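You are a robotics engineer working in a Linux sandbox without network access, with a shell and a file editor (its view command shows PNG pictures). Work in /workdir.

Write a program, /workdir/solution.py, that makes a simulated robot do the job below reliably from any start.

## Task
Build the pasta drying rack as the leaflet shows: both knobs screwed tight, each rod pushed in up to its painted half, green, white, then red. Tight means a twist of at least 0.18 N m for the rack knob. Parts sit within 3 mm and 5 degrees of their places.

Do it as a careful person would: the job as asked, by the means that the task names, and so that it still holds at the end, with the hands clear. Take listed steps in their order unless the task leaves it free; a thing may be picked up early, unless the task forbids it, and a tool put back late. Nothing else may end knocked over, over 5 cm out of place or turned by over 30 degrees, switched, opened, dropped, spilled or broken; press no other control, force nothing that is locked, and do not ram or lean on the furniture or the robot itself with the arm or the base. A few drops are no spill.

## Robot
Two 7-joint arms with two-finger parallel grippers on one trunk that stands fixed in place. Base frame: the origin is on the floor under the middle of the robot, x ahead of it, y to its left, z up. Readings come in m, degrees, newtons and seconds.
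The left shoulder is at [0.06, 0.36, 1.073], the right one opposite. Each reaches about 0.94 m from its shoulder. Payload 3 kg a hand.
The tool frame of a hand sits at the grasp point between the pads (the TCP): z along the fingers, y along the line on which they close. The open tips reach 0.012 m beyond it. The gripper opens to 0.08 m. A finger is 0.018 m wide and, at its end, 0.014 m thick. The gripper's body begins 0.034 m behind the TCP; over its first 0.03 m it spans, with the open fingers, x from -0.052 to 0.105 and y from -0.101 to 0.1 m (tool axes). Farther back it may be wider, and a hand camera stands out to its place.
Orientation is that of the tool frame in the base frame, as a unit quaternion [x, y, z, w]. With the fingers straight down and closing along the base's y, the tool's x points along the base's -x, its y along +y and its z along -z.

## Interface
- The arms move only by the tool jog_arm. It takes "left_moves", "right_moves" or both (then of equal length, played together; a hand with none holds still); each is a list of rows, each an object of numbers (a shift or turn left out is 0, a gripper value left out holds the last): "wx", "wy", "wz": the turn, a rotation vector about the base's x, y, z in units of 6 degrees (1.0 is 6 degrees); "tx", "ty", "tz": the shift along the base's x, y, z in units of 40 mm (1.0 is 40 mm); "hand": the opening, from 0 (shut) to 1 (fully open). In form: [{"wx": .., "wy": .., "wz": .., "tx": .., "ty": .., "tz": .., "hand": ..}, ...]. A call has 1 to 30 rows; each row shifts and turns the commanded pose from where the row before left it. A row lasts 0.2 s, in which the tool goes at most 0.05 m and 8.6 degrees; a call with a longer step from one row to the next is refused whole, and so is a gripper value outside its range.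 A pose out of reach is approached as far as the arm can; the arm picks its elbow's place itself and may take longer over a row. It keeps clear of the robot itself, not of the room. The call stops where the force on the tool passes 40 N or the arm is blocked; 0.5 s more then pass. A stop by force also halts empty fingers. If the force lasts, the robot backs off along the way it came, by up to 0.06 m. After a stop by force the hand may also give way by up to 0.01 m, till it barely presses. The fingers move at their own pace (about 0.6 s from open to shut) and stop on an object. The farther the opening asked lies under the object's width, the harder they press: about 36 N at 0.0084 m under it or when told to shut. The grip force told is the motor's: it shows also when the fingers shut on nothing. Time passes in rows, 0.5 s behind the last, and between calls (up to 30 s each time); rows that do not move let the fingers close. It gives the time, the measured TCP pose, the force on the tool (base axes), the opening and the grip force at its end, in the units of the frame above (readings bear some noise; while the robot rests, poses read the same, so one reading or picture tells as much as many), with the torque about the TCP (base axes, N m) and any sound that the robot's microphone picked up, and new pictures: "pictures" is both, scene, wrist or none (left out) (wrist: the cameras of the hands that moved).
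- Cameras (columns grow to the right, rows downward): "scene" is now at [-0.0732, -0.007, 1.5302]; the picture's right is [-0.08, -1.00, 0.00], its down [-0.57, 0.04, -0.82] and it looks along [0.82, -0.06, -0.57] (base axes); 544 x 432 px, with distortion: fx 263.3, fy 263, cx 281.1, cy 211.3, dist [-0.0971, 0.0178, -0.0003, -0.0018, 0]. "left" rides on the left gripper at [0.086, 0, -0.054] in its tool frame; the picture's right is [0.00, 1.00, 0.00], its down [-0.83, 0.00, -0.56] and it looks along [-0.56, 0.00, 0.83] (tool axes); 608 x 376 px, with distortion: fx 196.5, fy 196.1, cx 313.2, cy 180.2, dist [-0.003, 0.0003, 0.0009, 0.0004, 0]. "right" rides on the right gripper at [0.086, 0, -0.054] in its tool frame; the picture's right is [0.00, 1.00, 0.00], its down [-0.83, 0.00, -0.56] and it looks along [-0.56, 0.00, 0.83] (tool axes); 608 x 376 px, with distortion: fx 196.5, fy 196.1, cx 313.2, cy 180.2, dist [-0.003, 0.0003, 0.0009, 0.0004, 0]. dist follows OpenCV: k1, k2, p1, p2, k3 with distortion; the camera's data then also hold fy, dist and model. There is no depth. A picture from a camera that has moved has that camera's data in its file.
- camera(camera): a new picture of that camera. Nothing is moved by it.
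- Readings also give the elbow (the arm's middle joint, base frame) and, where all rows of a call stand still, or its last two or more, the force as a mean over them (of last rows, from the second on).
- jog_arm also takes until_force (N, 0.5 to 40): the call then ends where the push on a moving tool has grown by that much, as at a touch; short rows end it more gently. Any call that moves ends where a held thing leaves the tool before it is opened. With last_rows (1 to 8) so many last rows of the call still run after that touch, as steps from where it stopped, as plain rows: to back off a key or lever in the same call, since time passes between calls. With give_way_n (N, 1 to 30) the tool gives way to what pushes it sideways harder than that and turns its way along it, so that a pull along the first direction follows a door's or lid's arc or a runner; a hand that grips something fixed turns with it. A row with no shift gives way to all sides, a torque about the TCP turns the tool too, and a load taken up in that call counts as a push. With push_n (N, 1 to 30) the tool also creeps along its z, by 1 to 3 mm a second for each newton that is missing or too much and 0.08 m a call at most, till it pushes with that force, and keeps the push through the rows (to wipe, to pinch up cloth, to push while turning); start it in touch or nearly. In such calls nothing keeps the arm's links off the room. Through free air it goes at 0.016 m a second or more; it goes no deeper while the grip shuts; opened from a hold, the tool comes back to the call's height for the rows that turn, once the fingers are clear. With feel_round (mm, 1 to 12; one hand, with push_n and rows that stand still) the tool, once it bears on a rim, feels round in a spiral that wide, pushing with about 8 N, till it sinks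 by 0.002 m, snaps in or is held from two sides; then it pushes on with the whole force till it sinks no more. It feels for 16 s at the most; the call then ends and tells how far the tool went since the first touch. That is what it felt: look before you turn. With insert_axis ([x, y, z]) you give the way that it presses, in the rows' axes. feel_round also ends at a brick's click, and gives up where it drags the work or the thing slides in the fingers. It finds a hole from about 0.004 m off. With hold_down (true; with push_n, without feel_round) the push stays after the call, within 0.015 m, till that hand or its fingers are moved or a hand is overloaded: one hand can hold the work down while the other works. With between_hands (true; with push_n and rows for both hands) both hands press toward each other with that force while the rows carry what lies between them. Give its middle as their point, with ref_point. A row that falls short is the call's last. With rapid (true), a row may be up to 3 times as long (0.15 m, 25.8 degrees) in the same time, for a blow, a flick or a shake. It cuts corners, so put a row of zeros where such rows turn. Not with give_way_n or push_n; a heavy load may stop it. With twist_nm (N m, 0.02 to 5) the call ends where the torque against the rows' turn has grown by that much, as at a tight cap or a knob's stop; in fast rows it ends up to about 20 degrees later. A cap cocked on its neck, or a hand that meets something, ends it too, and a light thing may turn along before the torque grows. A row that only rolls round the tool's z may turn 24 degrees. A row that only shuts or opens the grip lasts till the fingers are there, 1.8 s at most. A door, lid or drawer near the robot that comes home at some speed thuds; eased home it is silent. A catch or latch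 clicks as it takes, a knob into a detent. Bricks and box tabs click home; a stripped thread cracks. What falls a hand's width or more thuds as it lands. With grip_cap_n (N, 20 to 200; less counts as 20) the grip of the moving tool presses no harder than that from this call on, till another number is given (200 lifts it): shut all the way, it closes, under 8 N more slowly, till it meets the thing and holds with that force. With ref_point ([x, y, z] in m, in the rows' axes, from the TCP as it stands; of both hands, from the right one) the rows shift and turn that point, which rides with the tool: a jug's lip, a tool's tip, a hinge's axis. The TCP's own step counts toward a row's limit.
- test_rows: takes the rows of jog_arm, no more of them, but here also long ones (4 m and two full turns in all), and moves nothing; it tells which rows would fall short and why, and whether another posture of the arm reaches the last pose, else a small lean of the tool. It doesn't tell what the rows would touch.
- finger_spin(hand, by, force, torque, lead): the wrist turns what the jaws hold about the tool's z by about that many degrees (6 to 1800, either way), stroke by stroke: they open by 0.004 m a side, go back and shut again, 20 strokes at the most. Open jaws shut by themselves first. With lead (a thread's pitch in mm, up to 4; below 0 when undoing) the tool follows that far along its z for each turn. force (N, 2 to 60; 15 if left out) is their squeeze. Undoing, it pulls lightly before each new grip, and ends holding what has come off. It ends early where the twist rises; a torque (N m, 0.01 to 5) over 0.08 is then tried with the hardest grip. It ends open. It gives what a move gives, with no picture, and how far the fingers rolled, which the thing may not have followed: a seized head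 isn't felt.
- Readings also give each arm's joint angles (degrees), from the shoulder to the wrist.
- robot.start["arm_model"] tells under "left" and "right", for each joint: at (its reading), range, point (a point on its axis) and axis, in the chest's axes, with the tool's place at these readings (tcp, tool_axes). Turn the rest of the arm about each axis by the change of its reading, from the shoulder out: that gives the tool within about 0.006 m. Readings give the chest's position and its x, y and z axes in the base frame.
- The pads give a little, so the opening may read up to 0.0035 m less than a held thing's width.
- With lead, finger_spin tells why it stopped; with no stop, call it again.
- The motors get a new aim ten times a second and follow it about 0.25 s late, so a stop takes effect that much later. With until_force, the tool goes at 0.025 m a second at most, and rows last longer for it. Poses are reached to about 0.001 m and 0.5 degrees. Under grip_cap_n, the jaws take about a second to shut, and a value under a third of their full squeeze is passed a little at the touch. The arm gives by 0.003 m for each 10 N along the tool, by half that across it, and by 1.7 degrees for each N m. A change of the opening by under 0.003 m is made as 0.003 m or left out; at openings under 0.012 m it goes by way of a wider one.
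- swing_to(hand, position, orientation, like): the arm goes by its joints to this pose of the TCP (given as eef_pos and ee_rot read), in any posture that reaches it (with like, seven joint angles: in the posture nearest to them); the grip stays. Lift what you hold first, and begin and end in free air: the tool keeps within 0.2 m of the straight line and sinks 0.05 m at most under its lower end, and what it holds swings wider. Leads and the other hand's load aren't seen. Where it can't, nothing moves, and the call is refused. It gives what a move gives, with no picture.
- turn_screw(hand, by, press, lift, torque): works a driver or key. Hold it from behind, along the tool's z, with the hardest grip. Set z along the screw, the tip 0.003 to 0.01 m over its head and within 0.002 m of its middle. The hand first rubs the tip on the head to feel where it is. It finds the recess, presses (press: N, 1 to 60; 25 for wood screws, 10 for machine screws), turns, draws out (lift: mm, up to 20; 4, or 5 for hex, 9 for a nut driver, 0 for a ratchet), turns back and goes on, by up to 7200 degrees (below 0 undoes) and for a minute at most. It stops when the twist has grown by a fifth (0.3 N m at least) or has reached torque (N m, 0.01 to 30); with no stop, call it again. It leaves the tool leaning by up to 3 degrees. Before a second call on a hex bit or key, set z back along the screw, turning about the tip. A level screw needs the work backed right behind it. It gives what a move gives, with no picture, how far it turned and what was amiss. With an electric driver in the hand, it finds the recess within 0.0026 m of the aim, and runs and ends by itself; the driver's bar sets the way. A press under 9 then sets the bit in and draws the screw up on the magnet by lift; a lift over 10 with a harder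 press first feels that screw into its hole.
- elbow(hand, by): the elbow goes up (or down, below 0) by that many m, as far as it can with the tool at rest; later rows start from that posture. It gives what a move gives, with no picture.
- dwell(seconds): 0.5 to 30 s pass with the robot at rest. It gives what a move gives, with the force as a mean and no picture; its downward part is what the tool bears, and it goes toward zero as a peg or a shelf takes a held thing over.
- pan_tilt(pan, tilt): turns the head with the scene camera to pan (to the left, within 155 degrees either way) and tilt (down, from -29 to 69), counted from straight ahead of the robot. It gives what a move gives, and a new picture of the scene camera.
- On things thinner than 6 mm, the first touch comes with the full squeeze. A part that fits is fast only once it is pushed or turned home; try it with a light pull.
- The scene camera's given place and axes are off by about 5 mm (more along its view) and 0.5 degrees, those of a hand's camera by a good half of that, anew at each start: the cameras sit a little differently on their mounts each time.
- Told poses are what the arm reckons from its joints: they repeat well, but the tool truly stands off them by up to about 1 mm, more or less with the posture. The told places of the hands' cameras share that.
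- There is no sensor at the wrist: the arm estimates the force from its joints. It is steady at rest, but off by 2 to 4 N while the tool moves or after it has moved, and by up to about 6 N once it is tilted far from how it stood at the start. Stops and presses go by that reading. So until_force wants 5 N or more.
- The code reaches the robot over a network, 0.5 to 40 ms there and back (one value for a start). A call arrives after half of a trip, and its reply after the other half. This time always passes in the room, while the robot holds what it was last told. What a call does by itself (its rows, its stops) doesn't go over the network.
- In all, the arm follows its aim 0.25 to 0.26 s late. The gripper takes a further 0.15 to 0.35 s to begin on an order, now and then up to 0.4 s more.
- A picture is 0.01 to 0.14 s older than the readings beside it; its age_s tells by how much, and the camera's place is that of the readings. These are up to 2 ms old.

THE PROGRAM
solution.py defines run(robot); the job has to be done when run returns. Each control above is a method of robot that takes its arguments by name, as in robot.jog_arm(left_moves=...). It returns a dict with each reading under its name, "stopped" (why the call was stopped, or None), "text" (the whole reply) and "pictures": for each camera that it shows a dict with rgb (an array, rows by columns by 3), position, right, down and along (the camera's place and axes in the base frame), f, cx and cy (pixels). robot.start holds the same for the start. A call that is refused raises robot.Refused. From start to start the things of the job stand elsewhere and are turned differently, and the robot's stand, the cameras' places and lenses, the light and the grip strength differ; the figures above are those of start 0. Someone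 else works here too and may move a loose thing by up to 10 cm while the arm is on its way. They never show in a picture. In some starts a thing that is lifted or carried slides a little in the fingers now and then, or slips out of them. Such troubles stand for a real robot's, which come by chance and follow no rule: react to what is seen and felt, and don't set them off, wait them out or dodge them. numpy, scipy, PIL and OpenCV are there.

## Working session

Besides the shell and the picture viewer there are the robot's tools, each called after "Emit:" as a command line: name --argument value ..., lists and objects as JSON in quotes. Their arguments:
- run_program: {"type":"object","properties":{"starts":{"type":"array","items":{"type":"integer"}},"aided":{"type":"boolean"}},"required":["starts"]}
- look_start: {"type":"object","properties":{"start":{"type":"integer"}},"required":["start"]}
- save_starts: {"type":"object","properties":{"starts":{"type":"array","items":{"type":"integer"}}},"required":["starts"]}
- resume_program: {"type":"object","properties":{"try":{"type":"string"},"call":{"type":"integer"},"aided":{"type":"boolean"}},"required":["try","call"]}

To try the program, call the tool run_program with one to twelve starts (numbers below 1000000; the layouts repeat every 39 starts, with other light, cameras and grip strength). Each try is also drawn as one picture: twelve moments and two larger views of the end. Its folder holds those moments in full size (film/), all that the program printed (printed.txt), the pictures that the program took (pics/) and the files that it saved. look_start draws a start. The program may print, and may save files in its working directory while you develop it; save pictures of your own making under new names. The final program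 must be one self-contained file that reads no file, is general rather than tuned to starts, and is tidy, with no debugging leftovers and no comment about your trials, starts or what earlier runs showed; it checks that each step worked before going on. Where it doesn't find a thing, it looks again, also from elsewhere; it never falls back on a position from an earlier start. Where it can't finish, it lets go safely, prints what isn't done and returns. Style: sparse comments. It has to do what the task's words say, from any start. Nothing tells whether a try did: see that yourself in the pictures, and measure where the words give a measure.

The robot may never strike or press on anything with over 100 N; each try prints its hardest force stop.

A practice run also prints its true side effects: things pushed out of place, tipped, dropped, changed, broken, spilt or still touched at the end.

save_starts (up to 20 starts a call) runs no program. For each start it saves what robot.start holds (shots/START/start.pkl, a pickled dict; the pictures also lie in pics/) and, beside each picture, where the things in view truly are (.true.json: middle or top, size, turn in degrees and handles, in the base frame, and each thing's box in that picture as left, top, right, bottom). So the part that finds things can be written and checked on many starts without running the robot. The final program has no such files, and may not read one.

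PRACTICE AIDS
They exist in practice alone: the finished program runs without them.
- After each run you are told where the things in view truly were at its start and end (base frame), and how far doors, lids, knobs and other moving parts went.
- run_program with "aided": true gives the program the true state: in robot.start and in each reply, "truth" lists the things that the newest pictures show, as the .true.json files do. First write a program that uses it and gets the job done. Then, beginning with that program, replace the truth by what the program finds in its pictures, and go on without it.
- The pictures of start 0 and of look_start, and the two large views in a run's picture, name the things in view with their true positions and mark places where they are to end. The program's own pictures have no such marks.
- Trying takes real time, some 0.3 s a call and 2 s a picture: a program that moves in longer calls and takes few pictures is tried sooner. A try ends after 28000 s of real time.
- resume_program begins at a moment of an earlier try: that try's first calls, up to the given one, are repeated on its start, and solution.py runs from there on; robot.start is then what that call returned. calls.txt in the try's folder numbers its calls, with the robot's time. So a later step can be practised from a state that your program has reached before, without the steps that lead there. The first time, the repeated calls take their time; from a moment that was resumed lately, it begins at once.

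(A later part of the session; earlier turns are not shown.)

```bash
cd /workdir && cat src/d_arm.py
```

```text
# ---------------------------------------------------------------- arms

class Failed(Exception):
    """A step did not work out and may be tried again."""


def tool_pose(position, yaw=0, lean=0, side=0):
    """Fingers down, then leaning their tips forward and to the left, then turned about the vertical."""
    return move(position) @ turn(Z, yaw) @ turn(X, side) @ turn(Y, 180 - lean)


class Arm:
    def __init__(self, job, name, side):
        self.job, self.name, self.side = job, name, side
        self.shoulder = np.array([0.06, 0.36 * side, 1.073])
        self.rest = tool_pose((0.48, 0.5 * side, 1.1))
        self.aim = self.pose
        self.held = self.grip = None
        self.greys = []
        picture = job.state['pictures'][name]
        camera = move(picture['position'])
        camera[:3, :3] = np.array([picture['right'], picture['down'], picture['along']]).T
        self.mount = inverse(self.pose) @ camera

    @property
    def pose(self):
        pose = move(self.job.state[self.name + '_eef_pos'])
        pose[:3, :3] = Rotation.from_quat(self.job.state[self.name + '_ee_rot']).as_matrix()
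        return pose

    @property
    def opening(self):
        return self.job.state[self.name + '_opening']

    def spare(self, *poses):
        """How much reach is left at the farthest of these poses."""
        def left_over(pose):
            wrist = apply(pose, -0.207 * Z) - self.shoulder
            along = wrist @ pose[:3, 2]
            return 0.716 - np.hypot(along, norm(wrist - along * pose[:3, 2]) - 0.088)
        return min(map(left_over, poses))

    def choose(self, holds, poses):
        """The first hold on a part that reaches all its poses with ease, else the one that reaches best."""
        return max(holds, key=lambda hold: min(0.012, self.spare(*(pose @ hold for pose in poses))))

    def within_reach(self, pose):
        way = unit((self.shoulder - place(pose)) * [1, 1, 0])
        return move(1.3 * max(0.015 - self.spare(pose), 0) * way) @ pose

    def bearing(self, point):
        return np.degrees(np.arctan2(*(point - self.shoulder)[1::-1]))

    def approach(self, tool, back=0):
        """The way to any pose: turning and then leaning the tool in free air, and from there coming down on it."""
        bearing, normal = self.bearing(place(tool)), np.cross(-Z, tool[:3, 2])
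        lean = turn(unit(normal), np.degrees(np.arctan2(norm(normal), -tool[2, 2])))
        hub = self.shoulder + apply(turn(Z, bearing), (0.54, 0, 0.06))
        middle = bearing - 45 * self.side
        yaw = middle + (heading(inverse(lean) @ tool) - middle) % 360 - 180
        before = move(-back, 0, 0.045) @ tool
        return ([tool_pose(hub, middle), tool_pose(hub, yaw), move(hub - place(tool)) @ tool],
                [raised(before, TABLE + 0.31 - before[2, 3]), before, raised(tool, 0.045), tool])

    def slips(self, slide, swing):
        """How the held part may have moved: along the pads, and a post also about its round stud."""
        return [Freedom([self.held], (slide, 0.3, slide, 0.1, swing, 0.1), self.pose),
                Freedom([self.held], (0, 0, 0, 0, 0, 2.5 * (self.held.kind is POST_KIND)))]

    def rows(self, poses, step=0.048, spin=8.4):
        rows = []
        for pose in poses:
            shift, rotation = place(pose) - place(self.aim), rotation_between(self.aim, pose)
            count = int(np.ceil(max(norm(shift) / step, norm(rotation) / spin, 1)))
            values = np.r_[shift / 0.04, rotation / 6] / count
            rows += [dict(zip(('tx', 'ty', 'tz', 'wx', 'wy', 'wz'), values.tolist())) for _ in range(count)]
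            self.aim = pose
        return rows

    def can_go(self, poses):
        aim, rows = self.aim, self.rows(poses, 1, 180)
        self.aim = aim
        return 'every row is in reach' in self.job.robot.test_rows(**{self.name + '_moves': rows})['text']

    def call(self, name, **arguments):
        try:
            reply = self.job.state = getattr(self.job.robot, name)(**arguments)
        except self.job.robot.Refused as refusal:
            self.aim = self.pose
            raise Failed(f'the {self.name} arm refused: {refusal}')
        if self.held:
            self.held.pose = self.pose @ self.grip
            if 'left the tool' in reply['text'] or self.opening < 0.003:
                self.held, self.aim = None, self.pose
                raise Failed('a part slipped out of the fingers')
        return reply

    def jog(self, rows, **options):
        """Plays rows. False if they ended at the touch or twist that was asked for."""
        for first in range(0, len(rows), 30):
            reply = self.call('jog_arm', **{self.name + '_moves': rows[first:first + 30]}, **options)
            short = 'out of reach' in reply['text']
            if reply['stopped'] or short:
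                self.aim = self.pose
                if short or 'asked' not in reply['text']:
                    raise Failed(f"the {self.name} arm {'fell short' if short else 'was stopped'}")
                return False
        return True

    def go(self, *poses, step=0.048, spin=8.4, opening=None, **options):
        rows = self.rows(poses, step, spin)
        if opening is not None:
            rows[0]['hand'] = opening / 0.08
        return self.jog(rows, **options)

    def bring(self, *poses, **options):
        """Moves the held part through poses of its own."""
        return self.go(*(pose @ inverse(self.grip) for pose in poses), **options)

    def slide(self, shift, **options):
        return self.go(move(shift) @ self.aim, **options)

    def press(self, shift, force, step=0.004):
        """Goes straight on until it touches. True if it did."""
        start = self.aim
        if self.slide(shift, step=step, until_force=force):
            return False
        self.aim = move(unit(shift) * ((place(self.pose) - place(start)) @ unit(shift))) @ start
        return True

    def feel(self, *poses):
        """Goes slowly where there may be something in the way."""
        if not self.go(*poses, step=0.01, until_force=12):
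            raise Failed(f'the {self.name} hand met something')

    def fingers(self, opening):
        self.jog([{'hand': opening / 0.08}])

    def shut_on(self, width):
        self.fingers(0)
        if not -0.0035 < self.opening - width < 0.0025:
            raise Failed('the grip missed')

    def release(self, opening):
        """Opens, and draws the fingers back along themselves."""
        self.held = None
        self.jog([{'hand': opening / 0.08}] + self.rows([self.aim @ move(-0.04 * Z)], 0.02))

    def unwind(self):
        """Turns the tool back in free air if it points far from its usual way."""
        if self.aim[2, 2] > -0.55 or abs(heading(self.aim)) < 60:
            turning, descent = self.approach(self.aim)
            self.go(descent[0], *turning[::-1])

    def park(self, twisted=45):
        """Goes up and back to its resting place, and takes up its plain posture if its joints are twisted."""
        self.unwind()
        x, y, z = place(self.aim)
        if norm(place(self.aim) - place(self.rest)) > 0.01:
            self.go(move(max(min(0.6 - x, 0), -0.08), 0, max(1.08 - z, 0)) @ self.aim, self.rest)
        self.straighten(twisted)

    def straighten(self, twisted=45):
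        angles = self.job.state[self.name + '_joint angles']
        if max(abs(angles[2]), abs(angles[4])) > twisted and self.pose[0, 3] < 0.63 and self.pose[2, 3] > 1.05:
            self.call('swing_to', hand=self.name, position=place(self.rest).tolist(), like=[0, -20, 0, 135, 0, 60, 0],
                      orientation=Rotation.from_matrix(self.rest[:3, :3]).as_quat().tolist())
            self.aim = self.pose

    def withdraw(self):
        """Backs out of whatever it was at, and parks."""
        if not self.held:
            self.fingers(min(self.opening + 0.008, 0.08))
            way = -0.04 * self.aim[:3, 2]
        elif self.held.kind is ROD_KIND:
            way = -0.13 * self.held.pose[:3, 0] * (self.aim[0, 3] > 0.6)
        else:
            way = 0.07 * Z
        for motion in (lambda: self.slide(way, step=0.02), self.park, self.straighten):
            with contextlib.suppress(Failed):
                motion()

    def look(self):
        """Lets the arm come to rest, reckons its further moves from where it truly stands, and takes a picture."""
        self.call('dwell', seconds=0.5)
        self.aim = self.pose
        picture = self.job.robot.camera(camera=self.name)['pictures'][self.name]
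        arms = sorted(self.job.arms, key=lambda arm: arm is not self)
        hands = [Thing(gripper(arm.opening), arm.pose) for arm in arms]
        return View(picture, self.pose @ self.mount, hands, self.job.scene, self.greys)
```

```bash
cd /workdir && sed -n 1,420p src/e_job.py
```

```text
# ---------------------------------------------------------------- the job

SEEN, FAINT = 0.5, 0.35
ROD_ORDER = [GREEN] * 2 + [WHITE] * 3 + [RED] * 2
NUDGES = [np.array([x, y, 0]) * 0.003 for x, y in ((0, 0), (0, 0), (1, 0), (-1, 0), (0, 1), (0, -1))]
THREAD_PITCH, THREAD_LENGTH, KNOB_GRIP = 0.00125, 0.0075, 0.018
RAIL_HOLD = tool_pose((0, HOLE_PITCH / 2, 0.009), 90, -35)
ROLLS = (0, 20, 40, 55)
PLAY = 0.008
SIDES = [turn(Y, tip) @ turn(Z, yaw) for tip in (0, -90) for yaw in (0, 90, -90, 180)]
FREE_SPOTS = [move(*at, 0) @ turn(Z, yaw) for at in ((-0.18, 0.53), (-0.235, 0)) for yaw in (170, 90)]


def carry_along(group, pose):
    change = pose @ inverse(group[0].pose)
    for thing in group:
        thing.pose = change @ thing.pose


def awkward(tool):
    return tool[2, 2] + 0.03 * tool[0, 0]


class Job:
    def __init__(self, robot):
        self.robot, self.state = robot, robot.start
        self.arms = self.left, self.right = Arm(self, 'left', 1), Arm(self, 'right', -1)
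        # A group is a thing on the table, followed by the parts that it carries.
        self.groups = [[Thing(solids, move(0, 0, TABLE))] for solids in (BASE, POST_BOARD, ROD_BOARD, RAIL_BOARD)]
        self.rack, post_tray, rod_tray, rail_tray = self.groups
        self.base, *self.boards = (group[0] for group in self.groups)
        self.posts, self.knobs = (
            [Part(solids, kind, post_tray, move(*at, slot_height), self.base, move(0, y, seat_height))
             for at, y in zip(slots, (-SOCKET_Y, SOCKET_Y))]
            for solids, kind, slots, slot_height, seat_height in (
                (POST, POST_KIND, HOLDERS, HOLDER_TOP - TENON, SOCKET_FLOOR),
                (KNOB, KNOB_KIND, PEDESTALS, PEDESTAL_TOP, RAIL_TOP)))
        self.rail = Part(RAIL, RAIL_KIND, rail_tray, move(0, 0, RAIL_REST), self.base, move(0, 0, RAIL_HEIGHT))
        self.rods = [Part(ROD[OTHER], ROD_KIND, rod_tray, move(0, y, ROD_REST), self.base) for y in CRADLES]
        self.scene = [thing for group in self.groups for thing in group]
        self.last_overview = None, None
        self.to_turn, self.table_edge, self.free_spots, self.pushes = 0, 0, [], collections.Counter()

    def other(self, arm):
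        return self.right if arm is self.left else self.left

    def holder(self):
        return next((arm for arm in self.arms if arm.held), None)

    def besides(self, *things):
        return [thing for thing in self.scene if thing not in things]

    def regroup(self, part, group=None):
        for other in self.groups:
            if part in other:
                other.remove(part)
        if group is not None:
            group.append(part)

    # ---- finding things

    def align(self, views, group, spreads, span=16, need=SEEN):
        """Fits a group as one piece. Keeps the result only if the pictures bear it out."""
        before = group[0].pose
        if fit(views, group, self.scene, [Freedom(group, spreads, before)], span) > need:
            return True
        carry_along(group, before)
        return False

    def find(self, views, group, around, reach):
        """Searches the table for a group that stands on its first member."""
        lead = group[0]
        before = lead.pose
        in_the_way = [self.base] if lead.solids is RAIL_BOARD else []
        for pose in search(views, lead.solids, move(0, 0, TABLE), around, reach, range(-30, 31, 3), in_the_way):
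            carry_along(group, pose)
            if self.align(views, group, (8, 12, 0, 0, 0, 1.5), 20):
                return True
        carry_along(group, before)
        return False

    def survey(self):
        """Finds the kit, and from several sides of it how the hand cameras sit on their mounts."""
        left, right = self.arms
        right.go(tool_pose((0.56, -0.25, 1.1), 10), opening=0.08)
        left.go(tool_pose((0.6, 0.2, 1.1)), opening=0.08)
        shots = {arm: [arm.look()] for arm in self.arms}
        for views in shots.values():
            fit(views, [], [], [Freedom(views, (2.5, 2.5, 5, 0, 0, 0))], 12, pads=True)
        self.keep_mounts(shots)
        missing = self.groups
        for y in (None, 0.35, 0.05):
            if y is not None:
                left.go(tool_pose((0.58, y, 1.16)))
                shots[left].append(left.look())
            missing = [g for g in missing if not self.find(shots[left] + shots[right], g, (0.78, 0.1), 0.5)]
            if not missing:
                break
        else:
            raise Failed('the kit was not found')
        for arm, at, yaw, lean in ((left, (-0.16, 0.12, 0.3), -50, 12), (right, (-0.2, -0.26, 0.27), 50, 15),
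                                   (right, (-0.24, -0.36, 0.24), -10, 10), (left, (-0.17, 0.03, 0.26), 45, 10)):
            arm.go(arm.within_reach(tool_pose(place(self.base.pose) + at, yaw, lean)))
            shots[arm].append(arm.look())
        views = shots[left] + shots[right]
        self.read_rods(shots[right])
        freedoms = ([Freedom(own, (1.5, 1.5, 2, 0.25, 0.25, 0.25)) for own in shots.values()]
                    + [Freedom(group, (3, 3, 0, 0, 0, 0.5), group[0].pose) for group in self.groups]
                    + [Freedom([self.rail], (1, 2, 0, 0, 0, 0.3))]
                    + [Freedom([view], (0.3, 0.3, 0.3, 0.05, 0.05, 0.05)) for view in views])
        if fit(views, [t for t in self.scene if t not in self.knobs], self.scene, freedoms, 8, pads=True) < SEEN:
            raise Failed('the pictures of the kit do not agree')
        for own in freedoms[-len(views):]:
            own.shift(-own.used)
        self.keep_mounts(shots)
        self.free_spots = [move(place(self.base.pose)) @ spot for spot in FREE_SPOTS]
        self.table_edge = self.base.pose[0, 3] - 0.29
        right.park()

    @staticmethod
    def keep_mounts(shots):
        for arm, views in shots.items():
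            arm.mount = inverse(views[0].hands[0].pose) @ views[0].pose

    def read_rods(self, views):
        """Tells the rods by the colour of their painted halves, and gives each its hole."""
        def colour_of(rod):
            paint = apply(rod.pose, np.outer(np.linspace(-0.1, -0.03, 8), X))
            votes = dict.fromkeys(ROD_ORDER, 0)
            for view in views:
                seen = view.read(view.project(paint)[0][None])[0][view.shows(paint)]
                for colour in votes:
                    votes[colour] += view.likeness(seen, colour).sum()
            return max(votes, key=votes.get)

        self.locate(views, self.rods[0].tray)
        colours = {rod: colour_of(rod) for rod in self.rods}
        self.rods.sort(key=lambda rod: (ROD_ORDER.index(colours[rod]), -rod.pose[1, 3]))
        if [colours[rod] for rod in self.rods] != ROD_ORDER:
            raise Failed('the colours of the rods are not clear')
        for hole, rod in enumerate(self.rods):
            rod.solids, rod.seat = ROD[colours[rod]], move(0, (3 - hole) * HOLE_PITCH, RAIL_HEIGHT)

    def overview(self):
        """Looks at the rack and the parts on its left from above."""
        if self.last_overview[0] is not self.state:
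            self.right.park()
            self.left.go(self.left.within_reach(tool_pose(place(self.base.pose) + (-0.19, 0.12, 0.32), 0, 24)))
            views = [self.left.look()]
            self.last_overview = self.state, views
            self.locate(views, self.rack)
        return self.last_overview[1]

    def take_turn(self, spot):
        """Gives the arm on the side of this place, with the other one out of its way."""
        arm = self.left if spot[1] > self.base.pose[1, 3] - 0.13 else self.right
        self.other(arm).park()
        return arm

    def look_down(self, spot):
        """Two views of a place on the table, from above the height of the rack."""
        arm, views = self.take_turn(spot), []
        for yaw in (-35, 35):
            arm.go(arm.within_reach(swung(tool_pose((spot[0] - 0.1, spot[1], TABLE + 0.32)), spot, yaw)))
            views.append(arm.look())
        return views

    def locate(self, views, group, need=SEEN):
        """Makes sure of where the rack or a board stands, which may have been moved."""
        lead = group[0]
        carry_along(group, raised(lead.pose, TABLE - lead.pose[2, 3]))
        if not (self.align(views, group, (3, 3, 0, 0, 0, 0.7), need=need)
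                or self.align(views, group, (12, 12, 0, 0, 0, 4), 28)
                or self.find(views, group, place(lead.pose), 0.14)):
            raise Failed('the rack or a board is not to be seen')

    # ---- handling parts

    def pick(self, arm, part, hold, opening, spreads, above):
        """Comes down on a part, looking once more just before, and grips it."""
        stray = part not in part.tray
        if not stray:
            part.slot = inverse(part.tray[0].pose) @ part.pose
            self.regroup(part)
        for _ in range(3):
            before = part.pose
            arm.go(part.pose @ move(above) @ hold, opening=opening)
            views = [arm.look()]
            share = fit(views, [part], self.scene, [Freedom([part], spreads, before)], 24)
            if max(share, stray and self.evidence(views, part)) < FAINT:
                part.pose = before
                raise Failed('a part is not where it was')
            if part.distance(before) < 0.005:
                break
        arm.feel(part.pose @ move(above / 2) @ hold, part.pose @ hold)
        arm.shut_on(part.width(hold))
        off = inverse(part.pose @ hold) @ arm.pose
        arm.grip = inverse(hold @ move(off[0, 3], 0, off[2, 3]) @ turn(Y, rotation_between(np.eye(4), off)[1]))
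        arm.held = part

    def see_grip(self, arm, views):
        """Measures how the part has slid and turned between the pads, by a little or by a lot."""
        part, tries = arm.held, []
        starts = [(tilt, 3, 1.2, 12) for tilt in (0, 2.5, -2.5, 5, 7.5, 10)] + [(0, 6, 4, 24), (0, 14, 8, 44)]
        for tilt, slide, swing, span in starts:
            part.pose = arm.pose @ turn(Y, tilt) @ arm.grip
            share = fit(views, [part], self.scene, arm.slips(slide, swing), span)
            tries.append((share - 0.002 * span - 0.008 * abs(tilt), part.pose))
            if share > 0.92:
                break
        share, part.pose = max(tries, key=lambda tried: tried[0])
        if share < FAINT:
            raise Failed('the held part cannot be made out')
        arm.grip = inverse(arm.pose) @ part.pose

    def gauge(self, arm):
        """Measures the held part against the rack, from the holding hand and from the other one."""
        views, part = [arm.look(), self.other(arm).look()], arm.held
        self.locate(views, self.rack)
        self.see_grip(arm, views)
        freedoms = [Freedom(self.rack, (1.5, 1, 1, 0, 0, 0.3), self.base.pose),
                    Freedom(views[1:], (1.5, 1.5, 1.5, 0.15, 0.15, 0.15))]
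        fit(views, self.rack + [part], self.scene, freedoms + arm.slips(1.5, 0.7), 8)
        arm.grip = inverse(arm.pose) @ part.pose

    def line_up(self, arm, offset):
        """Holds the part at an offset from its seat, and corrects until it is seen to be there."""
        part = arm.held
        for _ in range(3):
            arm.bring(part.goal @ offset)
            self.gauge(arm)
            if part.distance(part.goal @ offset) < 0.005:
                return

    def put_down(self, arm, rim, stand_off):
        """Lowers the held part into its seat, trying about it if it lands on the rim."""
        part = arm.held
        for nudge in NUDGES:
            self.line_up(arm, move(stand_off))
            arm.bring(raised(part.goal, stand_off[2]), move(nudge) @ raised(part.goal, rim + 0.01), step=0.012)
            start = arm.aim
            for force in (6, 9):
                arm.press((part.goal[2, 3] - part.pose[2, 3] - 0.005) * Z, force)
                left_over = part.pose[2, 3] - part.goal[2, 3]
                if left_over < 0.003:
                    self.regroup(part, self.rack)
                    return
                if left_over > rim - 0.003:
                    break
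            arm.go(start, step=0.015)
        raise Failed('a part does not go in')

    def confirm(self, part, spreads):
        """Checks from above that a part sits in its seat."""
        self.regroup(part)
        views = self.overview()
        part.pose = part.goal
        if not self.align(views, [part], spreads) or part.distance(part.goal) > 0.004:
            raise Failed('a part does not sit at its place')
        part.pose = part.goal
        self.regroup(part, self.rack)

    # ---- stray parts

    def evidence(self, views, part):
        """How well edges that nothing else accounts for bear out a stray part's pose. A hole tells which way is up."""
        points, others = part.outline(), self.besides(part)
        height = points[points[:, 0] > self.table_edge, 2].min(initial=2) - TABLE
        if not -0.004 < height < 1 or any(thing.contains([points.mean(0)]) for thing in others):
            return 0
        floats = height > 0.005 and not Thing(part.solids, raised(part.pose, -0.005)).meets(*others)
        borne = shown = whole = 0
        holes = []
        for view in views:
            edges = Edges(view, part, self.scene, 1)
            if len(edges.points):
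                strange, score = view.read(edges.pixels[None], view.strange)[0], edges.score.max(1)
                borne, shown = borne + score @ strange, shown + strange.sum()
                holes.extend((score * strange)[edges.kind == HOLE])
            whole += len(Edges(view, part, [], 1).points)
        return borne / max(shown, 0.6 * whole, 25) * (1 + 0.15 * sum(holes) / max(len(holes), 8) - 0.06 * floats)

    def best_of(self, views, part, starts):
        tries = []
        for part.pose in starts:
            fit(views, [part], self.scene, [Freedom([part], (6, 6, 6, 5, 5, 5))])
            tries.append((self.evidence(views, part), part.pose))
        share, part.pose = max(tries, key=lambda tried: tried[0])
        return share

    def spot(self, views, part, around, reach):
        """Searches the pictures for a part that lies loose at, under or near a pose. Gives the evidence."""
        for view in views:
            view.set_aside(self.besides(part))
        starts, parts = [around], self.besides(part, self.base, *self.boards)
        for lying, floor in itertools.product(part.kind.lies, (0, BOARD_TOP, BASE_TOP, PEDESTAL_TOP)):
            rest = raised(lying, TABLE + floor)
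            starts += search(views, part.solids, rest, place(around), reach, range(0, 360, 5), parts, [self.base])
            starts.append(raised(level(around), -around[2, 3]) @ rest)
        self.best_of(views, part, starts)
        return self.best_of(views, part, [part.pose] + part.look_alikes())

    def look_close(self, part):
        """Views of a stray part from two sides, as near as the things around it allow."""
        centre, size = part.outline().mean(0), np.ptp(part.outline(), axis=0).max()
        arm, views = self.take_turn(centre), []
        for side in (-1, 1):
            for yaw, lean in ((50, 0), (35, 25), (20, 0), (20, 45)):
                tool = tool_pose(centre, arm.bearing(centre) + side * yaw, lean) @ move(-(0.045 + size / 2) * Z)
                if way := self.way_to(arm, part, inverse(part.pose) @ tool, part.pose):
                    turning, descent = way
                    arm.go(*turning, descent[0])
                    arm.feel(*descent[1:])
                    views.append(arm.look())
                    arm.go(*descent[::-1], turning[-1], step=0.03)
                    break
        return views

    def seek(self, part):
        """Looks for a stray part in its slot, in its seat, where it was last, and to either side."""
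        last = raised(part.pose, 2 - part.pose[2, 3])
        spots = [(part.home, part.tray), (part.goal, self.rack), (last, None)]
        spots.sort(key=lambda spot: norm(place(spot[0] - last)[:2]) if spot[1] else 0.15)
        for pose, group in spots + [(self.base.pose @ move(-0.06, y, 0), None) for y in (0.32, -0.32)]:
            part.pose = last
            views = self.look_down(place(pose))
            for other in self.groups:
                self.align(views, other, (3, 3, 0, 0, 0, 0.7), need=0.8)
            if group is self.rack and part.kind is ROD_KIND:
                with contextlib.suppress(Failed):
                    return self.rod_gap(views, part)
            elif group:
                self.locate(views, group)
                part.pose = pose = part.goal if group is self.rack else part.home
                if self.align(views, [part], (4, 4, 3, 1, 1, 1), 12, 0.7) and part.distance(pose) < 0.009:
                    return self.regroup(part, group)
            if (self.spot(views, part, pose, 0.2) > 0.4
                    and self.spot(views + self.look_close(part), part, part.pose, 0.12) > SEEN):
                return
        part.pose = last
        raise Failed('a part is lost')

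    def hand_is_clear(self, opening, tools, part):
        """Whether the hand touches nothing but this part at these poses."""
        hand, others = Thing(gripper(round(opening, 3)), None), self.besides(part)
        for hand.pose in tools:
            if hand.outline()[:, 2].min() < TABLE + 0.002 or hand.meets(*others):
                return False
        return True

    def is_clear(self, part, hold, opening, tools):
        """Whether the open hand, and the part in it, touch nothing at these poses of the tool."""
        load, others = Thing(part.solids, inverse(hold)), self.besides(part, part.tray[0])
        if not self.hand_is_clear(opening, tools, part) or load.meets(Thing(gripper(round(opening, 3)), np.eye(4))):
            return False
        return not any(Thing(part.solids, raised(tool @ load.pose, 0.005)).meets(*others) for tool in tools)

    def way_to(self, arm, part, hold, pose, shut=False):
        """A free way for the arm to the part in this pose, from above or from the front, if there is one."""
        tool, opening = pose @ hold, 0 if shut else part.width(hold) + PLAY
        if (tool[2, 2] < 0.05 and arm.spare(tool, tool @ move(-0.04 * Z)) > 0.008
                and self.is_clear(part, hold, opening, [tool])):
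            for back in (0, 0.1, 0.2):
                turning, descent = arm.approach(tool, back)
                way = descent[::-1] + turning[-1:]
                if (arm.spare(*way) > 0.008 and self.is_clear(part, hold, opening, path(way))
                        and arm.can_go(turning + descent)):
                    return turning, descent
        return None

    def free_places(self, part):
        """The ways to set a part down on a free spot, from some of which it tips over by itself."""
        spots, places = sorted(self.free_spots, key=lambda spot: norm(place(spot) - place(part.home))), []
        for rest, spot in itertools.product(part.kind.rests, spots):
            points = part.outline(rest)
            places.append(spot @ move(-np.r_[points.mean(0)[:2], points[:, 2].min()]) @ rest)
        return places

    def takes(self, part, backs, tilt):
        """The ways to grip a stray part as it lies: the arm, the hold, the like pose that it refers to, the cost."""
        for (rank, grip), side, lean, back in itertools.product(
                enumerate(part.kind.grips), SIDES, range(-60, 61, 10), backs):
            hold = move(grip) @ side @ tool_pose((0, 0, 0), 0, lean) @ move(-back * Z)
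            opening = part.width(hold) + PLAY
            if opening < 0.05 and part.contains(apply(part.pose @ hold, [0.0045 * Z])):
                for pose in (part.pose @ twin for twin in part.kind.twins):
                    tool = pose @ hold
                    if abs(tool[2, 1]) < tilt and tool[2, 2] < -0.45 and self.is_clear(part, hold, opening, [tool]):
                        cost = awkward(tool) + abs(tool[2, 1]) + 20 * back + 0.03 * rank
                        yield from ((arm, hold, pose, cost) for arm in self.arms)

    def plan_retrieval(self, part, places):
        """The arm, the part's pose, the hold, the way, and the place to take it to, which is None for its seat."""
        seat = [None] * (part.kind is POST_KIND or part.kind is RAIL_KIND)
        # A shallow or slanting grip comes last, and only has to hold as far as a free spot.
        for targets, backs, tilt in ((seat + [part.home] + places, (0, 0.003, 0.006), 0.2),
                                     (places, (0, 0.003, 0.006, 0.01, 0.014), 0.5)):
            takes, blocked = list(self.takes(part, backs, tilt)), set()
            for target in targets:
                end = raised(part.goal, 0.04) if target is None else target
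                for index in np.argsort([cost + 0.35 * awkward(end @ hold) for _, hold, _, cost in takes]):
                    arm, hold, pose, _ = takes[index]
                    if index in blocked or (target is None and arm is self.right):
                        continue
                    if self.way_to(arm, part, hold, end):
                        if way := self.way_to(arm, part, hold, pose):
                            return arm, pose, hold, way, target
                        blocked.add(index)
        return None

    def shifts(self, part):
        """The pushes that may free a part: toward the robot, or to the left along itself, as far as there is room."""
        spine, others = part.spine() - 0.008 * Z, self.besides(part)
        length = unit((spine[-1] - spine[0]) * [1, 1, 0])
        for way, most in ((-X, 0.05), (np.copysign(1, length[1]) * length, 0.2)):
            steps = np.arange(0.022, most, 0.004)
            yield way * next((s for s in steps if any(thing.contains(spine + s * way) for thing in others)), most)
```

```bash
cd /workdir && sed -n 421,840p src/e_job.py; cat src/x_run.py
```

```text
    def plan_push(self, part):
        """The arm, its way down behind a part that cannot be gripped, and where its shut fingers are to go then."""
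        for shift, point, rise, arm in itertools.product(
                self.shifts(part), part.spine()[[10, 6, 14, 2, 18]], np.arange(0.003, 0.026, 0.003), self.arms):
            way, bearing = unit(shift), arm.bearing(point)
            across = np.degrees(np.arctan2(way[1], way[0]))
            for yaw, lean in [(across + yaw, 0) for yaw in range(0, 360, 90)] + [(bearing, n) for n in (20, 40, 55)]:
                tool = tool_pose(point + rise * Z, yaw, lean)
                if not part.contains(apply(tool, [0.005 * Z])):
                    continue
                while part.meets(Thing(gripper(0), move(0.004 * way) @ tool)) or part.contains([place(tool)]):
                    tool = move(-0.003 * way) @ tool
                end = move(shift + 0.005 * way) @ tool
                if arm.spare(end) > 0.008 and self.hand_is_clear(0, path([tool, end]), part):
                    if found := self.way_to(arm, part, inverse(part.pose) @ tool, part.pose, shut=True):
                        return arm, found, end
        raise Failed('a part lies where it cannot be taken')

    def push(self, part):
        if self.pushes[part] == 3:
            raise Failed('a part does not come free')
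        arm, (turning, descent), end = self.plan_push(part)
        self.pushes[part] += 1
        arm.go(*turning, descent[0], opening=0)
        arm.feel(*descent[1:])
        arm.go(end, step=0.004, until_force=12)
        arm.slide(0.005 * unit(place(descent[-1]) - place(end)) + 0.003 * Z)
        arm.feel(*arm.approach(arm.aim, descent[2][0, 3] - descent[1][0, 3])[1][2::-1])
        arm.park()

    def retrieve(self, part):
        """Finds a stray part, and takes it on toward its seat or back to its slot, if need be by way of a free spot."""
        places = self.free_places(part)
        for _ in range(6):
            self.seek(part)
            if part in part.tray + self.rack:
                return
            for arm in self.arms:
                arm.park(10)
            if not (plan := self.plan_retrieval(part, places)):
                self.push(part)
                continue
            arm, part.pose, hold, (turning, descent), target = plan
            places = [other for other in places if other is not target]
            opening = next(opening for opening in part.width(hold) + PLAY * np.array([3, 2, 1])
                           if self.is_clear(part, hold, opening, path(descent)))
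            arm.go(*turning, descent[0], opening=opening)
            arm.feel(*descent[1:3])
            self.pick(arm, part, hold, opening, (2, 2, 2, 1, 1, 1), 0.045 * part.pose[2, :3])
            arm.feel(*descent[2::-1])
            arm.go(*turning[::-1])
            if target is None:
                arm.go(*arm.approach(part.goal @ hold)[0])
                return
            self.lay_down(arm, target)
        raise Failed('a part does not stay in its slot')

    def lay_down(self, arm, target=None):
        """Sets the held part down, in its slot if the hold allows it."""
        part, hold = arm.held, inverse(arm.grip)
        if target is None:
            places = [part.home] + self.free_places(part)
            target = next((pose for pose in places if self.way_to(arm, part, hold, pose)), part.home)
        in_slot = np.allclose(target, part.home)
        self.other(arm).park()
        turning, descent = self.way_to(arm, part, hold, target) or arm.approach(target @ hold)
        arm.go(*turning, descent[0])
        arm.feel(*descent[1:3])
        views = [arm.look()]
        if in_slot and self.align(views, part.tray, (3, 3, 0, 0, 0, 0.7)):
            target = part.home
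        with contextlib.suppress(Failed):
            self.see_grip(arm, views)
        for nudge in NUDGES[1:] + [2 * nudge for nudge in NUDGES[2:]]:
            arm.bring(raised(part.pose, 0.005), move(nudge) @ raised(target, 0.04), step=0.01)
            arm.press(-0.043 * Z, 6)
            if part.pose[2, 3] - target[2, 3] < 0.02:
                break
        arm.release(arm.opening + PLAY)
        arm.park()

    # ---- base, posts and rail

    def draw_base_near(self):
        """Draws the base by its collar toward the robot until the rail can be set on it."""
        arm = self.left
        hold = tool_pose((0, SOCKET_Y, COLLAR_TOP + 0.001), -180, -15)

        def lacking():
            return 0.004 - arm.spare(raised(self.rail.goal, 0.046) @ RAIL_HOLD)

        self.overview()
        if lacking() < 0.003:
            return
        way = [tool_pose(place(self.base.pose) + at, yaw, lean)
               for at, yaw, lean in (((-0.2, 0.06, 0.32), -60, 0), ((-0.14, 0.06, 0.3), -180, -15))]
        arm.go(*way, self.base.pose @ move(-0.02, -0.02, 0.1) @ hold, opening=0.056)
        self.locate([arm.look()], self.rack, FAINT)
        arm.go(raised(self.base.pose @ hold, 0.04))
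        arm.feel(self.base.pose @ hold)
        arm.shut_on(self.base.width(hold))
        self.base.pose = move(place(self.base.pose) - 1.05 * lacking() * X)
        arm.go(self.base.pose @ hold, step=0.004, spin=1)
        arm.fingers(0.056)
        arm.go(raised(arm.aim, 0.04), *way[::-1])
        self.overview()
        if lacking() > 0.004:
            raise Failed('the base is still out of reach')

    def set_post(self, post):
        arm, eye = self.arms
        if post in post.tray:
            self.locate(self.overview(), post.tray)
            holds = [tool_pose((0, 0, POST_TOP + 0.017), yaw, lean)
                     for yaw, lean in ((-15, 15), (-20, 22), (-30, 29), (-38, 36))]
            hold = arm.choose(holds, [post.pose, raised(post.pose, 0.075), post.goal, raised(post.goal, 0.06)])
            arm.go(move(-0.06, 0, 0.08) @ post.pose @ hold, opening=0.04)
            self.pick(arm, post, hold, 0.04, (4, 4, 0, 0, 0, 0.2), 0.05 * Z)
            arm.slide(0.075 * Z, step=0.015)
            self.see_grip(arm, [arm.look()])
            arm.bring(move(-0.03, -0.07, post.goal[2, 3] + 0.075 - post.pose[2, 3]) @ level(post.pose))
        if arm.held:
            stand_off = np.array([-0.004 * np.clip(np.degrees(np.arccos(-arm.grip[2, 2])) - 15, 0, 21), 0, 0.06])
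            arm.bring(post.goal @ move(stand_off + 0.015 * Z))
            eye.go(eye.within_reach(post.goal @ tool_pose((-0.13, -0.18, 0.24), 55, 30)))
            self.put_down(arm, TENON, stand_off)
            arm.release(0.04)
            arm.slide(0.03 * Z - 0.03 * X)
            arm.unwind()
        self.confirm(post, (1, 1, 8, 0.3, 0.3, 1))

    def set_rail(self, rail):
        arm, eye = self.arms
        if rail in rail.tray:
            self.locate(self.overview(), rail.tray)
            arm.go(tool_pose(place(rail.pose) + 0.24 * Z - 0.03 * X, 45), rail.pose @ tool_pose(0.15 * Z, 90),
                   opening=0.048)
            self.pick(arm, rail, RAIL_HOLD, 0.048, (3, 4, 0, 0, 0, 1), 0.08 * Z)
            arm.slide(0.05 * Z, step=0.0125)
            self.see_grip(arm, [arm.look()])
        if arm.held:
            arm.bring(move(-0.14, 0, 0.065) @ rail.goal, move(-0.03, 0, 0.06) @ rail.goal)
            eye.go(eye.within_reach(self.base.pose @ tool_pose((-0.15, -0.26, 0.32), 45, 40)))
            self.put_down(arm, 0.034, 0.046 * Z)
            arm.release(0.048)
            arm.slide(0.03 * Z - 0.015 * X)
            arm.unwind()
            arm.go(rail.goal @ tool_pose((-0.15, 0.11, 0.1), 45))
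        self.confirm(rail, (1, 1, 8, 1.5, 0.3, 0.3))

    # ---- knobs

    def start_knob(self, knob):
        """Sets a knob on its stud and gives it the first turn."""
        arm, eye = self.arms
        ahead = arm.bearing(place(knob.goal)) - heading(knob.goal)

        def over(height, yaw):
            return move(0, 0, THREAD_LENGTH + height) @ turn(Z, ahead + yaw)

        if not arm.held:
            self.locate(self.overview(), knob.tray)
            holds = [tool_pose(KNOB_GRIP * Z, 0, lean) for lean in (0, 12, 22, 30, 36, 40)]
            hold = arm.choose(holds, [knob.goal @ over(0.015, yaw) for yaw in (-20, 20)])
            knob.pose = move(place(knob.pose)) @ turn(Z, -1.5 * np.degrees(np.arccos(-hold[2, 2])))
            arm.go(move(-0.02, 0.02, 0.18) @ knob.pose @ hold, opening=0.056)
            self.pick(arm, knob, hold, 0.056, (4, 4, 0, 0, 0, 0), 0.05 * Z)
            arm.slide(0.04 * Z, step=0.01)
            arm.slide(0.2 * Z)
        arm.bring(move(-0.06, 0, 0) @ knob.goal @ over(0.035, 0))
        eye.go(eye.within_reach(knob.goal @ tool_pose((-0.1, -0.2, 0.09), 60, 40)))
        self.line_up(arm, over(0.015, 20))
        arm.bring(knob.goal @ over(0.008, 20), step=0.004)
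        arm.press(-0.013 * Z, 5, 0.002)
        arm.go(*(swung(arm.aim, place(knob.pose), -yaw) for yaw in (20, 40)))
        arm.release(0.048)
        knob.pose, self.to_turn = knob.goal @ over(0, -20), 360 * THREAD_LENGTH / THREAD_PITCH - 40
        self.regroup(knob, self.rack)

    def sweep(self, arm, knob):
        """The widest swing of a hand about a stud: its size, the lean and the yaw it begins at."""
        centre, side = apply(knob.goal, (KNOB_GRIP + THREAD_LENGTH) * Z), np.sign(knob.seat[1, 3])
        sweeps = [(0, 0, 0)]
        for lean in (0, 15, 25, 35, 45):
            yaws = [yaw for yaw in arm.bearing(centre) + arm.side * np.arange(-80 if lean else -170, 81, 2)
                    if arm.spare(tool_pose(centre, yaw, lean)) > 0.007
                    and (lean <= 25 or side * (yaw - heading(knob.goal)) < 55)]
            if yaws:
                sweeps.append((np.ptp(yaws), lean, max(yaws)))
        return max(sweeps, key=lambda sweep: sweep[0] - sweep[1])

    def knob_gap(self, arm, knob):
        """Looks how far a knob stands above the rail."""
        at = place(knob.goal)
        arm.go(move(at) @ turn(Z, arm.bearing(at)) @ tool_pose((-0.07, 0, 0.075), 0, 25), opening=0.048)
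        views = [arm.look()]
        self.regroup(knob)
        self.locate(views, self.rack)
        knob.pose = raised(knob.goal, THREAD_LENGTH / 2)
        if not self.align(views, [knob], (0.3, 0.3, 4, 0, 0, 0)):
            raise Failed('a knob is not on its stud')
        self.regroup(knob, self.rack)
        return knob.pose[2, 3] - knob.goal[2, 3]

    def set_knob(self, knob):
        if knob not in self.rack:
            self.start_knob(knob)
        arm = max(self.arms, key=lambda arm: self.sweep(arm, knob)[0] + 20 * arm.side)
        self.other(arm).park()
        by_eye = 360 * self.knob_gap(arm, knob) / THREAD_PITCH
        if by_eye > max(self.to_turn, 0) + 400:
            self.to_turn = by_eye
        widest, lean, first = self.sweep(arm, knob)
        if widest < 20:
            raise Failed('a knob is out of reach')

        def at(yaw):
            height = THREAD_PITCH * max(round(self.to_turn / 360), 0)
            return tool_pose(apply(knob.goal, (KNOB_GRIP + height) * Z), first - yaw, lean)

        def stroke(size, spin, twist):
            """Turns the knob, then opens and swings back. True if the twist rose on the way."""
            arm.shut_on(knob.width(move(KNOB_GRIP * Z)))
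            half, whole = (swung(arm.aim, place(arm.aim), -yaw) for yaw in (size / 2, size))
            free = arm.jog(arm.rows([half, whole], spin=spin), twist_nm=twist)
            self.to_turn -= size / 2 - rotation_between(half, arm.aim)[2]
            back = arm.rows([move(place(at(0)) - place(arm.aim)) @ arm.aim, at(size / 2), at(0)], spin=20)
            arm.jog([{'hand': 0.6}] + back, rapid=True)
            return not free

        arm.go(at(widest / 2) @ move(-0.04 * Z), at(widest / 2), at(0), step=0.02)
        while self.to_turn > 16:
            stroke(min(widest, self.to_turn - 6), 8.4, 0.35)
        # The twist reading is rough, so only a large rise, felt twice, is trusted. Short of that the pads slip
        # on the seated knob, which also takes more twist than is asked.
        rises = 0
        while rises < 2 and self.to_turn > -96:
            rises += stroke(16, 2, 0.65)
        arm.go(at(widest / 2), at(widest / 2) @ move(-0.04 * Z))
        if self.knob_gap(arm, knob) > 0.0015:
            raise Failed('a knob is not down yet')
        knob.pose = knob.goal

    # ---- rods

    def plan_rod(self, rod):
        """The arm, its hold and its roll about the rod at the board that reach both board and hole best."""
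        def merit(plan):
            arm, hold, before, after = plan
            spare = arm.spare(level(rod.pose) @ turn(X, before) @ hold, rod.goal @ turn(X, after) @ hold)
            return min(spare, 0.02) - 0.003 * (arm is self.left) + 0.05 * hold[0, 3] - 0.00005 * after + 0.001 * before

        rolls = [(self.right, 0, roll) for roll in ROLLS] + [(self.left, roll, 0) for roll in (0, -6)]
        return max(((arm, tool_pose((PAINT_END - back, 0, 0.0035), 0, 20), before, after)
                    for arm, before, after in rolls for back in (0.055, 0.066, 0.076)), key=merit)[:3]

    def fetch_rod(self, rod):
        arm, hold, roll = self.plan_rod(rod)
        self.other(arm).park()
        rod.pose = level(rod.pose) @ turn(X, roll)
        x, grip = self.base.pose[0, 3], rod.pose @ hold
        arm.go(move(x - 0.22 - arm.aim[0, 3], 0, 1.04 - arm.aim[2, 3]) @ arm.aim,
               move(x - 0.22 - grip[0, 3], 0, 0.16) @ grip, opening=0.023)
        self.locate([arm.look()], rod.tray)
        self.pick(arm, rod, hold, 0.023, (4, 3, 0, 0, 0, 1), 0.07 * Z)
        arm.slide(0.04 * Z, step=0.012)
        self.see_grip(arm, [arm.look()])
        arm.bring(move(min(x - 0.165 - rod.pose[0, 3], 0), 0, 0.11) @ rod.pose)
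        return arm

    def has_entered(self, arm):
        """Whether the held rod's tip is in its hole, and is not pushing the rack over."""
        rod, base = arm.held, self.base.pose
        hole = place(rod.goal)
        seen = self.align([arm.look()], self.rack, (5, 2, 0, 0.1, 2, 2), 24)
        pushed = norm(place(rod.goal) - hole)
        carry_along(self.rack, base)
        if not seen or pushed > 0.004:
            return False
        self.gauge(arm)
        tip = apply(inverse(rod.goal) @ rod.pose, ROD_HALF * X)
        return tip[0] > -0.007 and norm(tip[1:]) < 0.005

    @staticmethod
    def best_roll(arm, rod, hold):
        """The roll about the rod with which the arm best reaches its seat."""
        return turn(X, max(ROLLS, key=lambda roll: min(arm.spare(rod.goal @ turn(X, roll) @ hold), 0.02) - 5e-5 * roll))

    def enter_rod(self, arm):
        """Brings the held rod to its hole and pushes it in."""
        rod, eye = arm.held, self.other(arm)
        clear, roll = ROD_HALF + RAIL_HALF[0] + 0.01, self.best_roll(arm, rod, inverse(arm.grip))

        def before(back, aside):
            return move(aside - back * X) @ roll

        arm.bring(rod.goal @ before(clear + 0.024, 0.04 * Z))
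        eye.go(eye.within_reach(rod.goal @ tool_pose((-0.11, 0.19 * eye.side, 0.12), -65 * eye.side, 40)))
        for nudge in NUDGES:
            self.line_up(arm, before(clear + 0.005, 0.018 * Z))
            arm.bring(*(rod.goal @ before(clear - gone, np.roll(nudge, 1)) for gone in (-0.005, 0.004, 0.023)),
                      step=0.005)
            if self.has_entered(arm):
                return self.push_in(arm, roll)
            arm.slide(-0.025 * rod.pose[:3, 0], step=0.01)
        raise Failed('a rod does not go in')

    def push_in(self, arm, roll):
        """Pushes the held rod on to its painted half, or as far as the arm reaches, and lets go."""
        rod = arm.held
        beyond_reach = 1.3 * max(0.007 - arm.spare(rod.goal @ roll @ inverse(arm.grip)), 0)
        arm.bring(rod.goal @ move(-(beyond_reach + 0.012) * X) @ roll, step=0.015)
        arm.bring(rod.goal @ move(-(beyond_reach - 0.0028) * X) @ roll, step=0.004)
        arm.release(0.02)
        self.regroup(rod, self.rack)

    def take_hanging_rod(self, rod):
        """Grips a rod that hangs half way out of its hole, holds it level and pushes it in."""
        arm, hold, _ = self.plan_rod(rod)
        roll = self.best_roll(arm, rod, hold)
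        self.other(arm).park()
        self.regroup(rod)
        rod.pose = rod.pose @ roll
        arm.go(raised(rod.pose @ move(0.05 * Z) @ hold, 0.04), opening=0.023)
        self.pick(arm, rod, hold, 0.023, (2, 1, 1, 0, 0.3, 0.3), 0.05 * Z)
        arm.bring(rod.goal @ move((inverse(rod.goal) @ rod.pose)[0, 3] * X) @ roll, step=0.004)
        self.push_in(arm, roll)
        return arm

    def face_rod(self, arm, rod):
        self.other(arm).park()
        arm.go(arm.within_reach(rod.goal @ tool_pose((-0.135, 0, 0.085), 0, 20)))
        return [arm.look()]

    def rod_gap(self, views, rod):
        """How far a rod's painted half is seen to stand off the rail. The farther it does, the more it droops."""
        self.regroup(rod)
        self.locate(views, self.rack)
        tries = []
        for back in np.arange(0, 0.125, 0.01):
            hole, loose = rod.goal @ turn(Y, -2 - 25 * back), 15 * back
            rod.pose = hole @ move(-back * X)
            share = fit(views, [rod], self.scene, [Freedom([rod], (5, 0.3, 0.3, 0, 0.2 + loose, 0.5 + loose), hole)])
            tries.append((share - back, rod.pose))
        share, rod.pose = max(tries, key=lambda tried: tried[0])
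        if share < SEEN:
            raise Failed('a rod is not in its hole')
        self.regroup(rod, self.rack)
        return -(inverse(rod.goal) @ rod.pose)[0, 3]

    def set_rod(self, rod):
        def behind(back):
            return rod.goal @ tool_pose((-ROD_HALF - 0.0125 - back, 0, 0), 0, 20)

        arm = pusher = max(self.arms, key=lambda arm: arm.spare(behind(0)))
        if rod not in self.rack:
            arm = self.holder() or self.fetch_rod(rod)
            self.enter_rod(arm)
        gap = self.rod_gap(self.face_rod(arm, rod), rod)
        if gap > 0.03:
            gap = self.rod_gap(self.face_rod(self.take_hanging_rod(rod), rod), rod)
        if gap > 0.0018:
            self.other(pusher).park()
            pusher.go(raised(behind(gap + 0.02), 0.06), opening=0)
            pusher.feel(behind(gap + 0.02))
            pusher.go(behind(-0.002), step=0.005)
            pusher.slide(-0.03 * X)
            if self.rod_gap(self.face_rod(pusher, rod), rod) > 0.004:
                raise Failed('a rod stands off the rail')

    # ---- the whole

    def attempt(self, step, *parts):
        """Does a step, and after a mishap clears up and does it again."""
        for again in range(6):
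            try:
                if again:
                    for arm in sorted(self.arms, key=lambda arm: arm.held is not None):
                        arm.withdraw()
                if again > 1 and self.holder():
                    self.lay_down(self.holder())
                for part in parts:
                    if not self.holder() and part not in part.tray + self.rack:
                        self.retrieve(part)
                step(*parts)
                return True
            except Failed as trouble:
                print('Trouble:', trouble)
        return False

    def steps(self):
        yield 'finding the kit', self.survey
        yield 'drawing the base near', self.draw_base_near
        for side, post in zip(('right', 'left'), self.posts):
            yield f'{side} post', self.set_post, post
        yield 'rail', self.set_rail, self.rail
        for side, knob in zip(('right', 'left'), self.knobs):
            yield f'{side} knob', self.set_knob, knob
        for hole, rod in enumerate(self.rods, 1):
            yield f'rod {hole}', self.set_rod, rod
        for rod in self.rods:
            yield 'last check of the rods', self.set_rod, rod

    def build(self):
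        left_undone = [step[0] for step in itertools.dropwhile(lambda step: self.attempt(*step[1:]), self.steps())]
        for arm in self.arms:
            with contextlib.suppress(Failed):
                if left_undone:
                    arm.withdraw()
                if arm.held:
                    self.lay_down(arm)
                arm.park()
        print('Not done: ' + ', '.join(dict.fromkeys(left_undone)) if left_undone else 'The rack is built.')


def run(robot):
    Job(robot).build()
```

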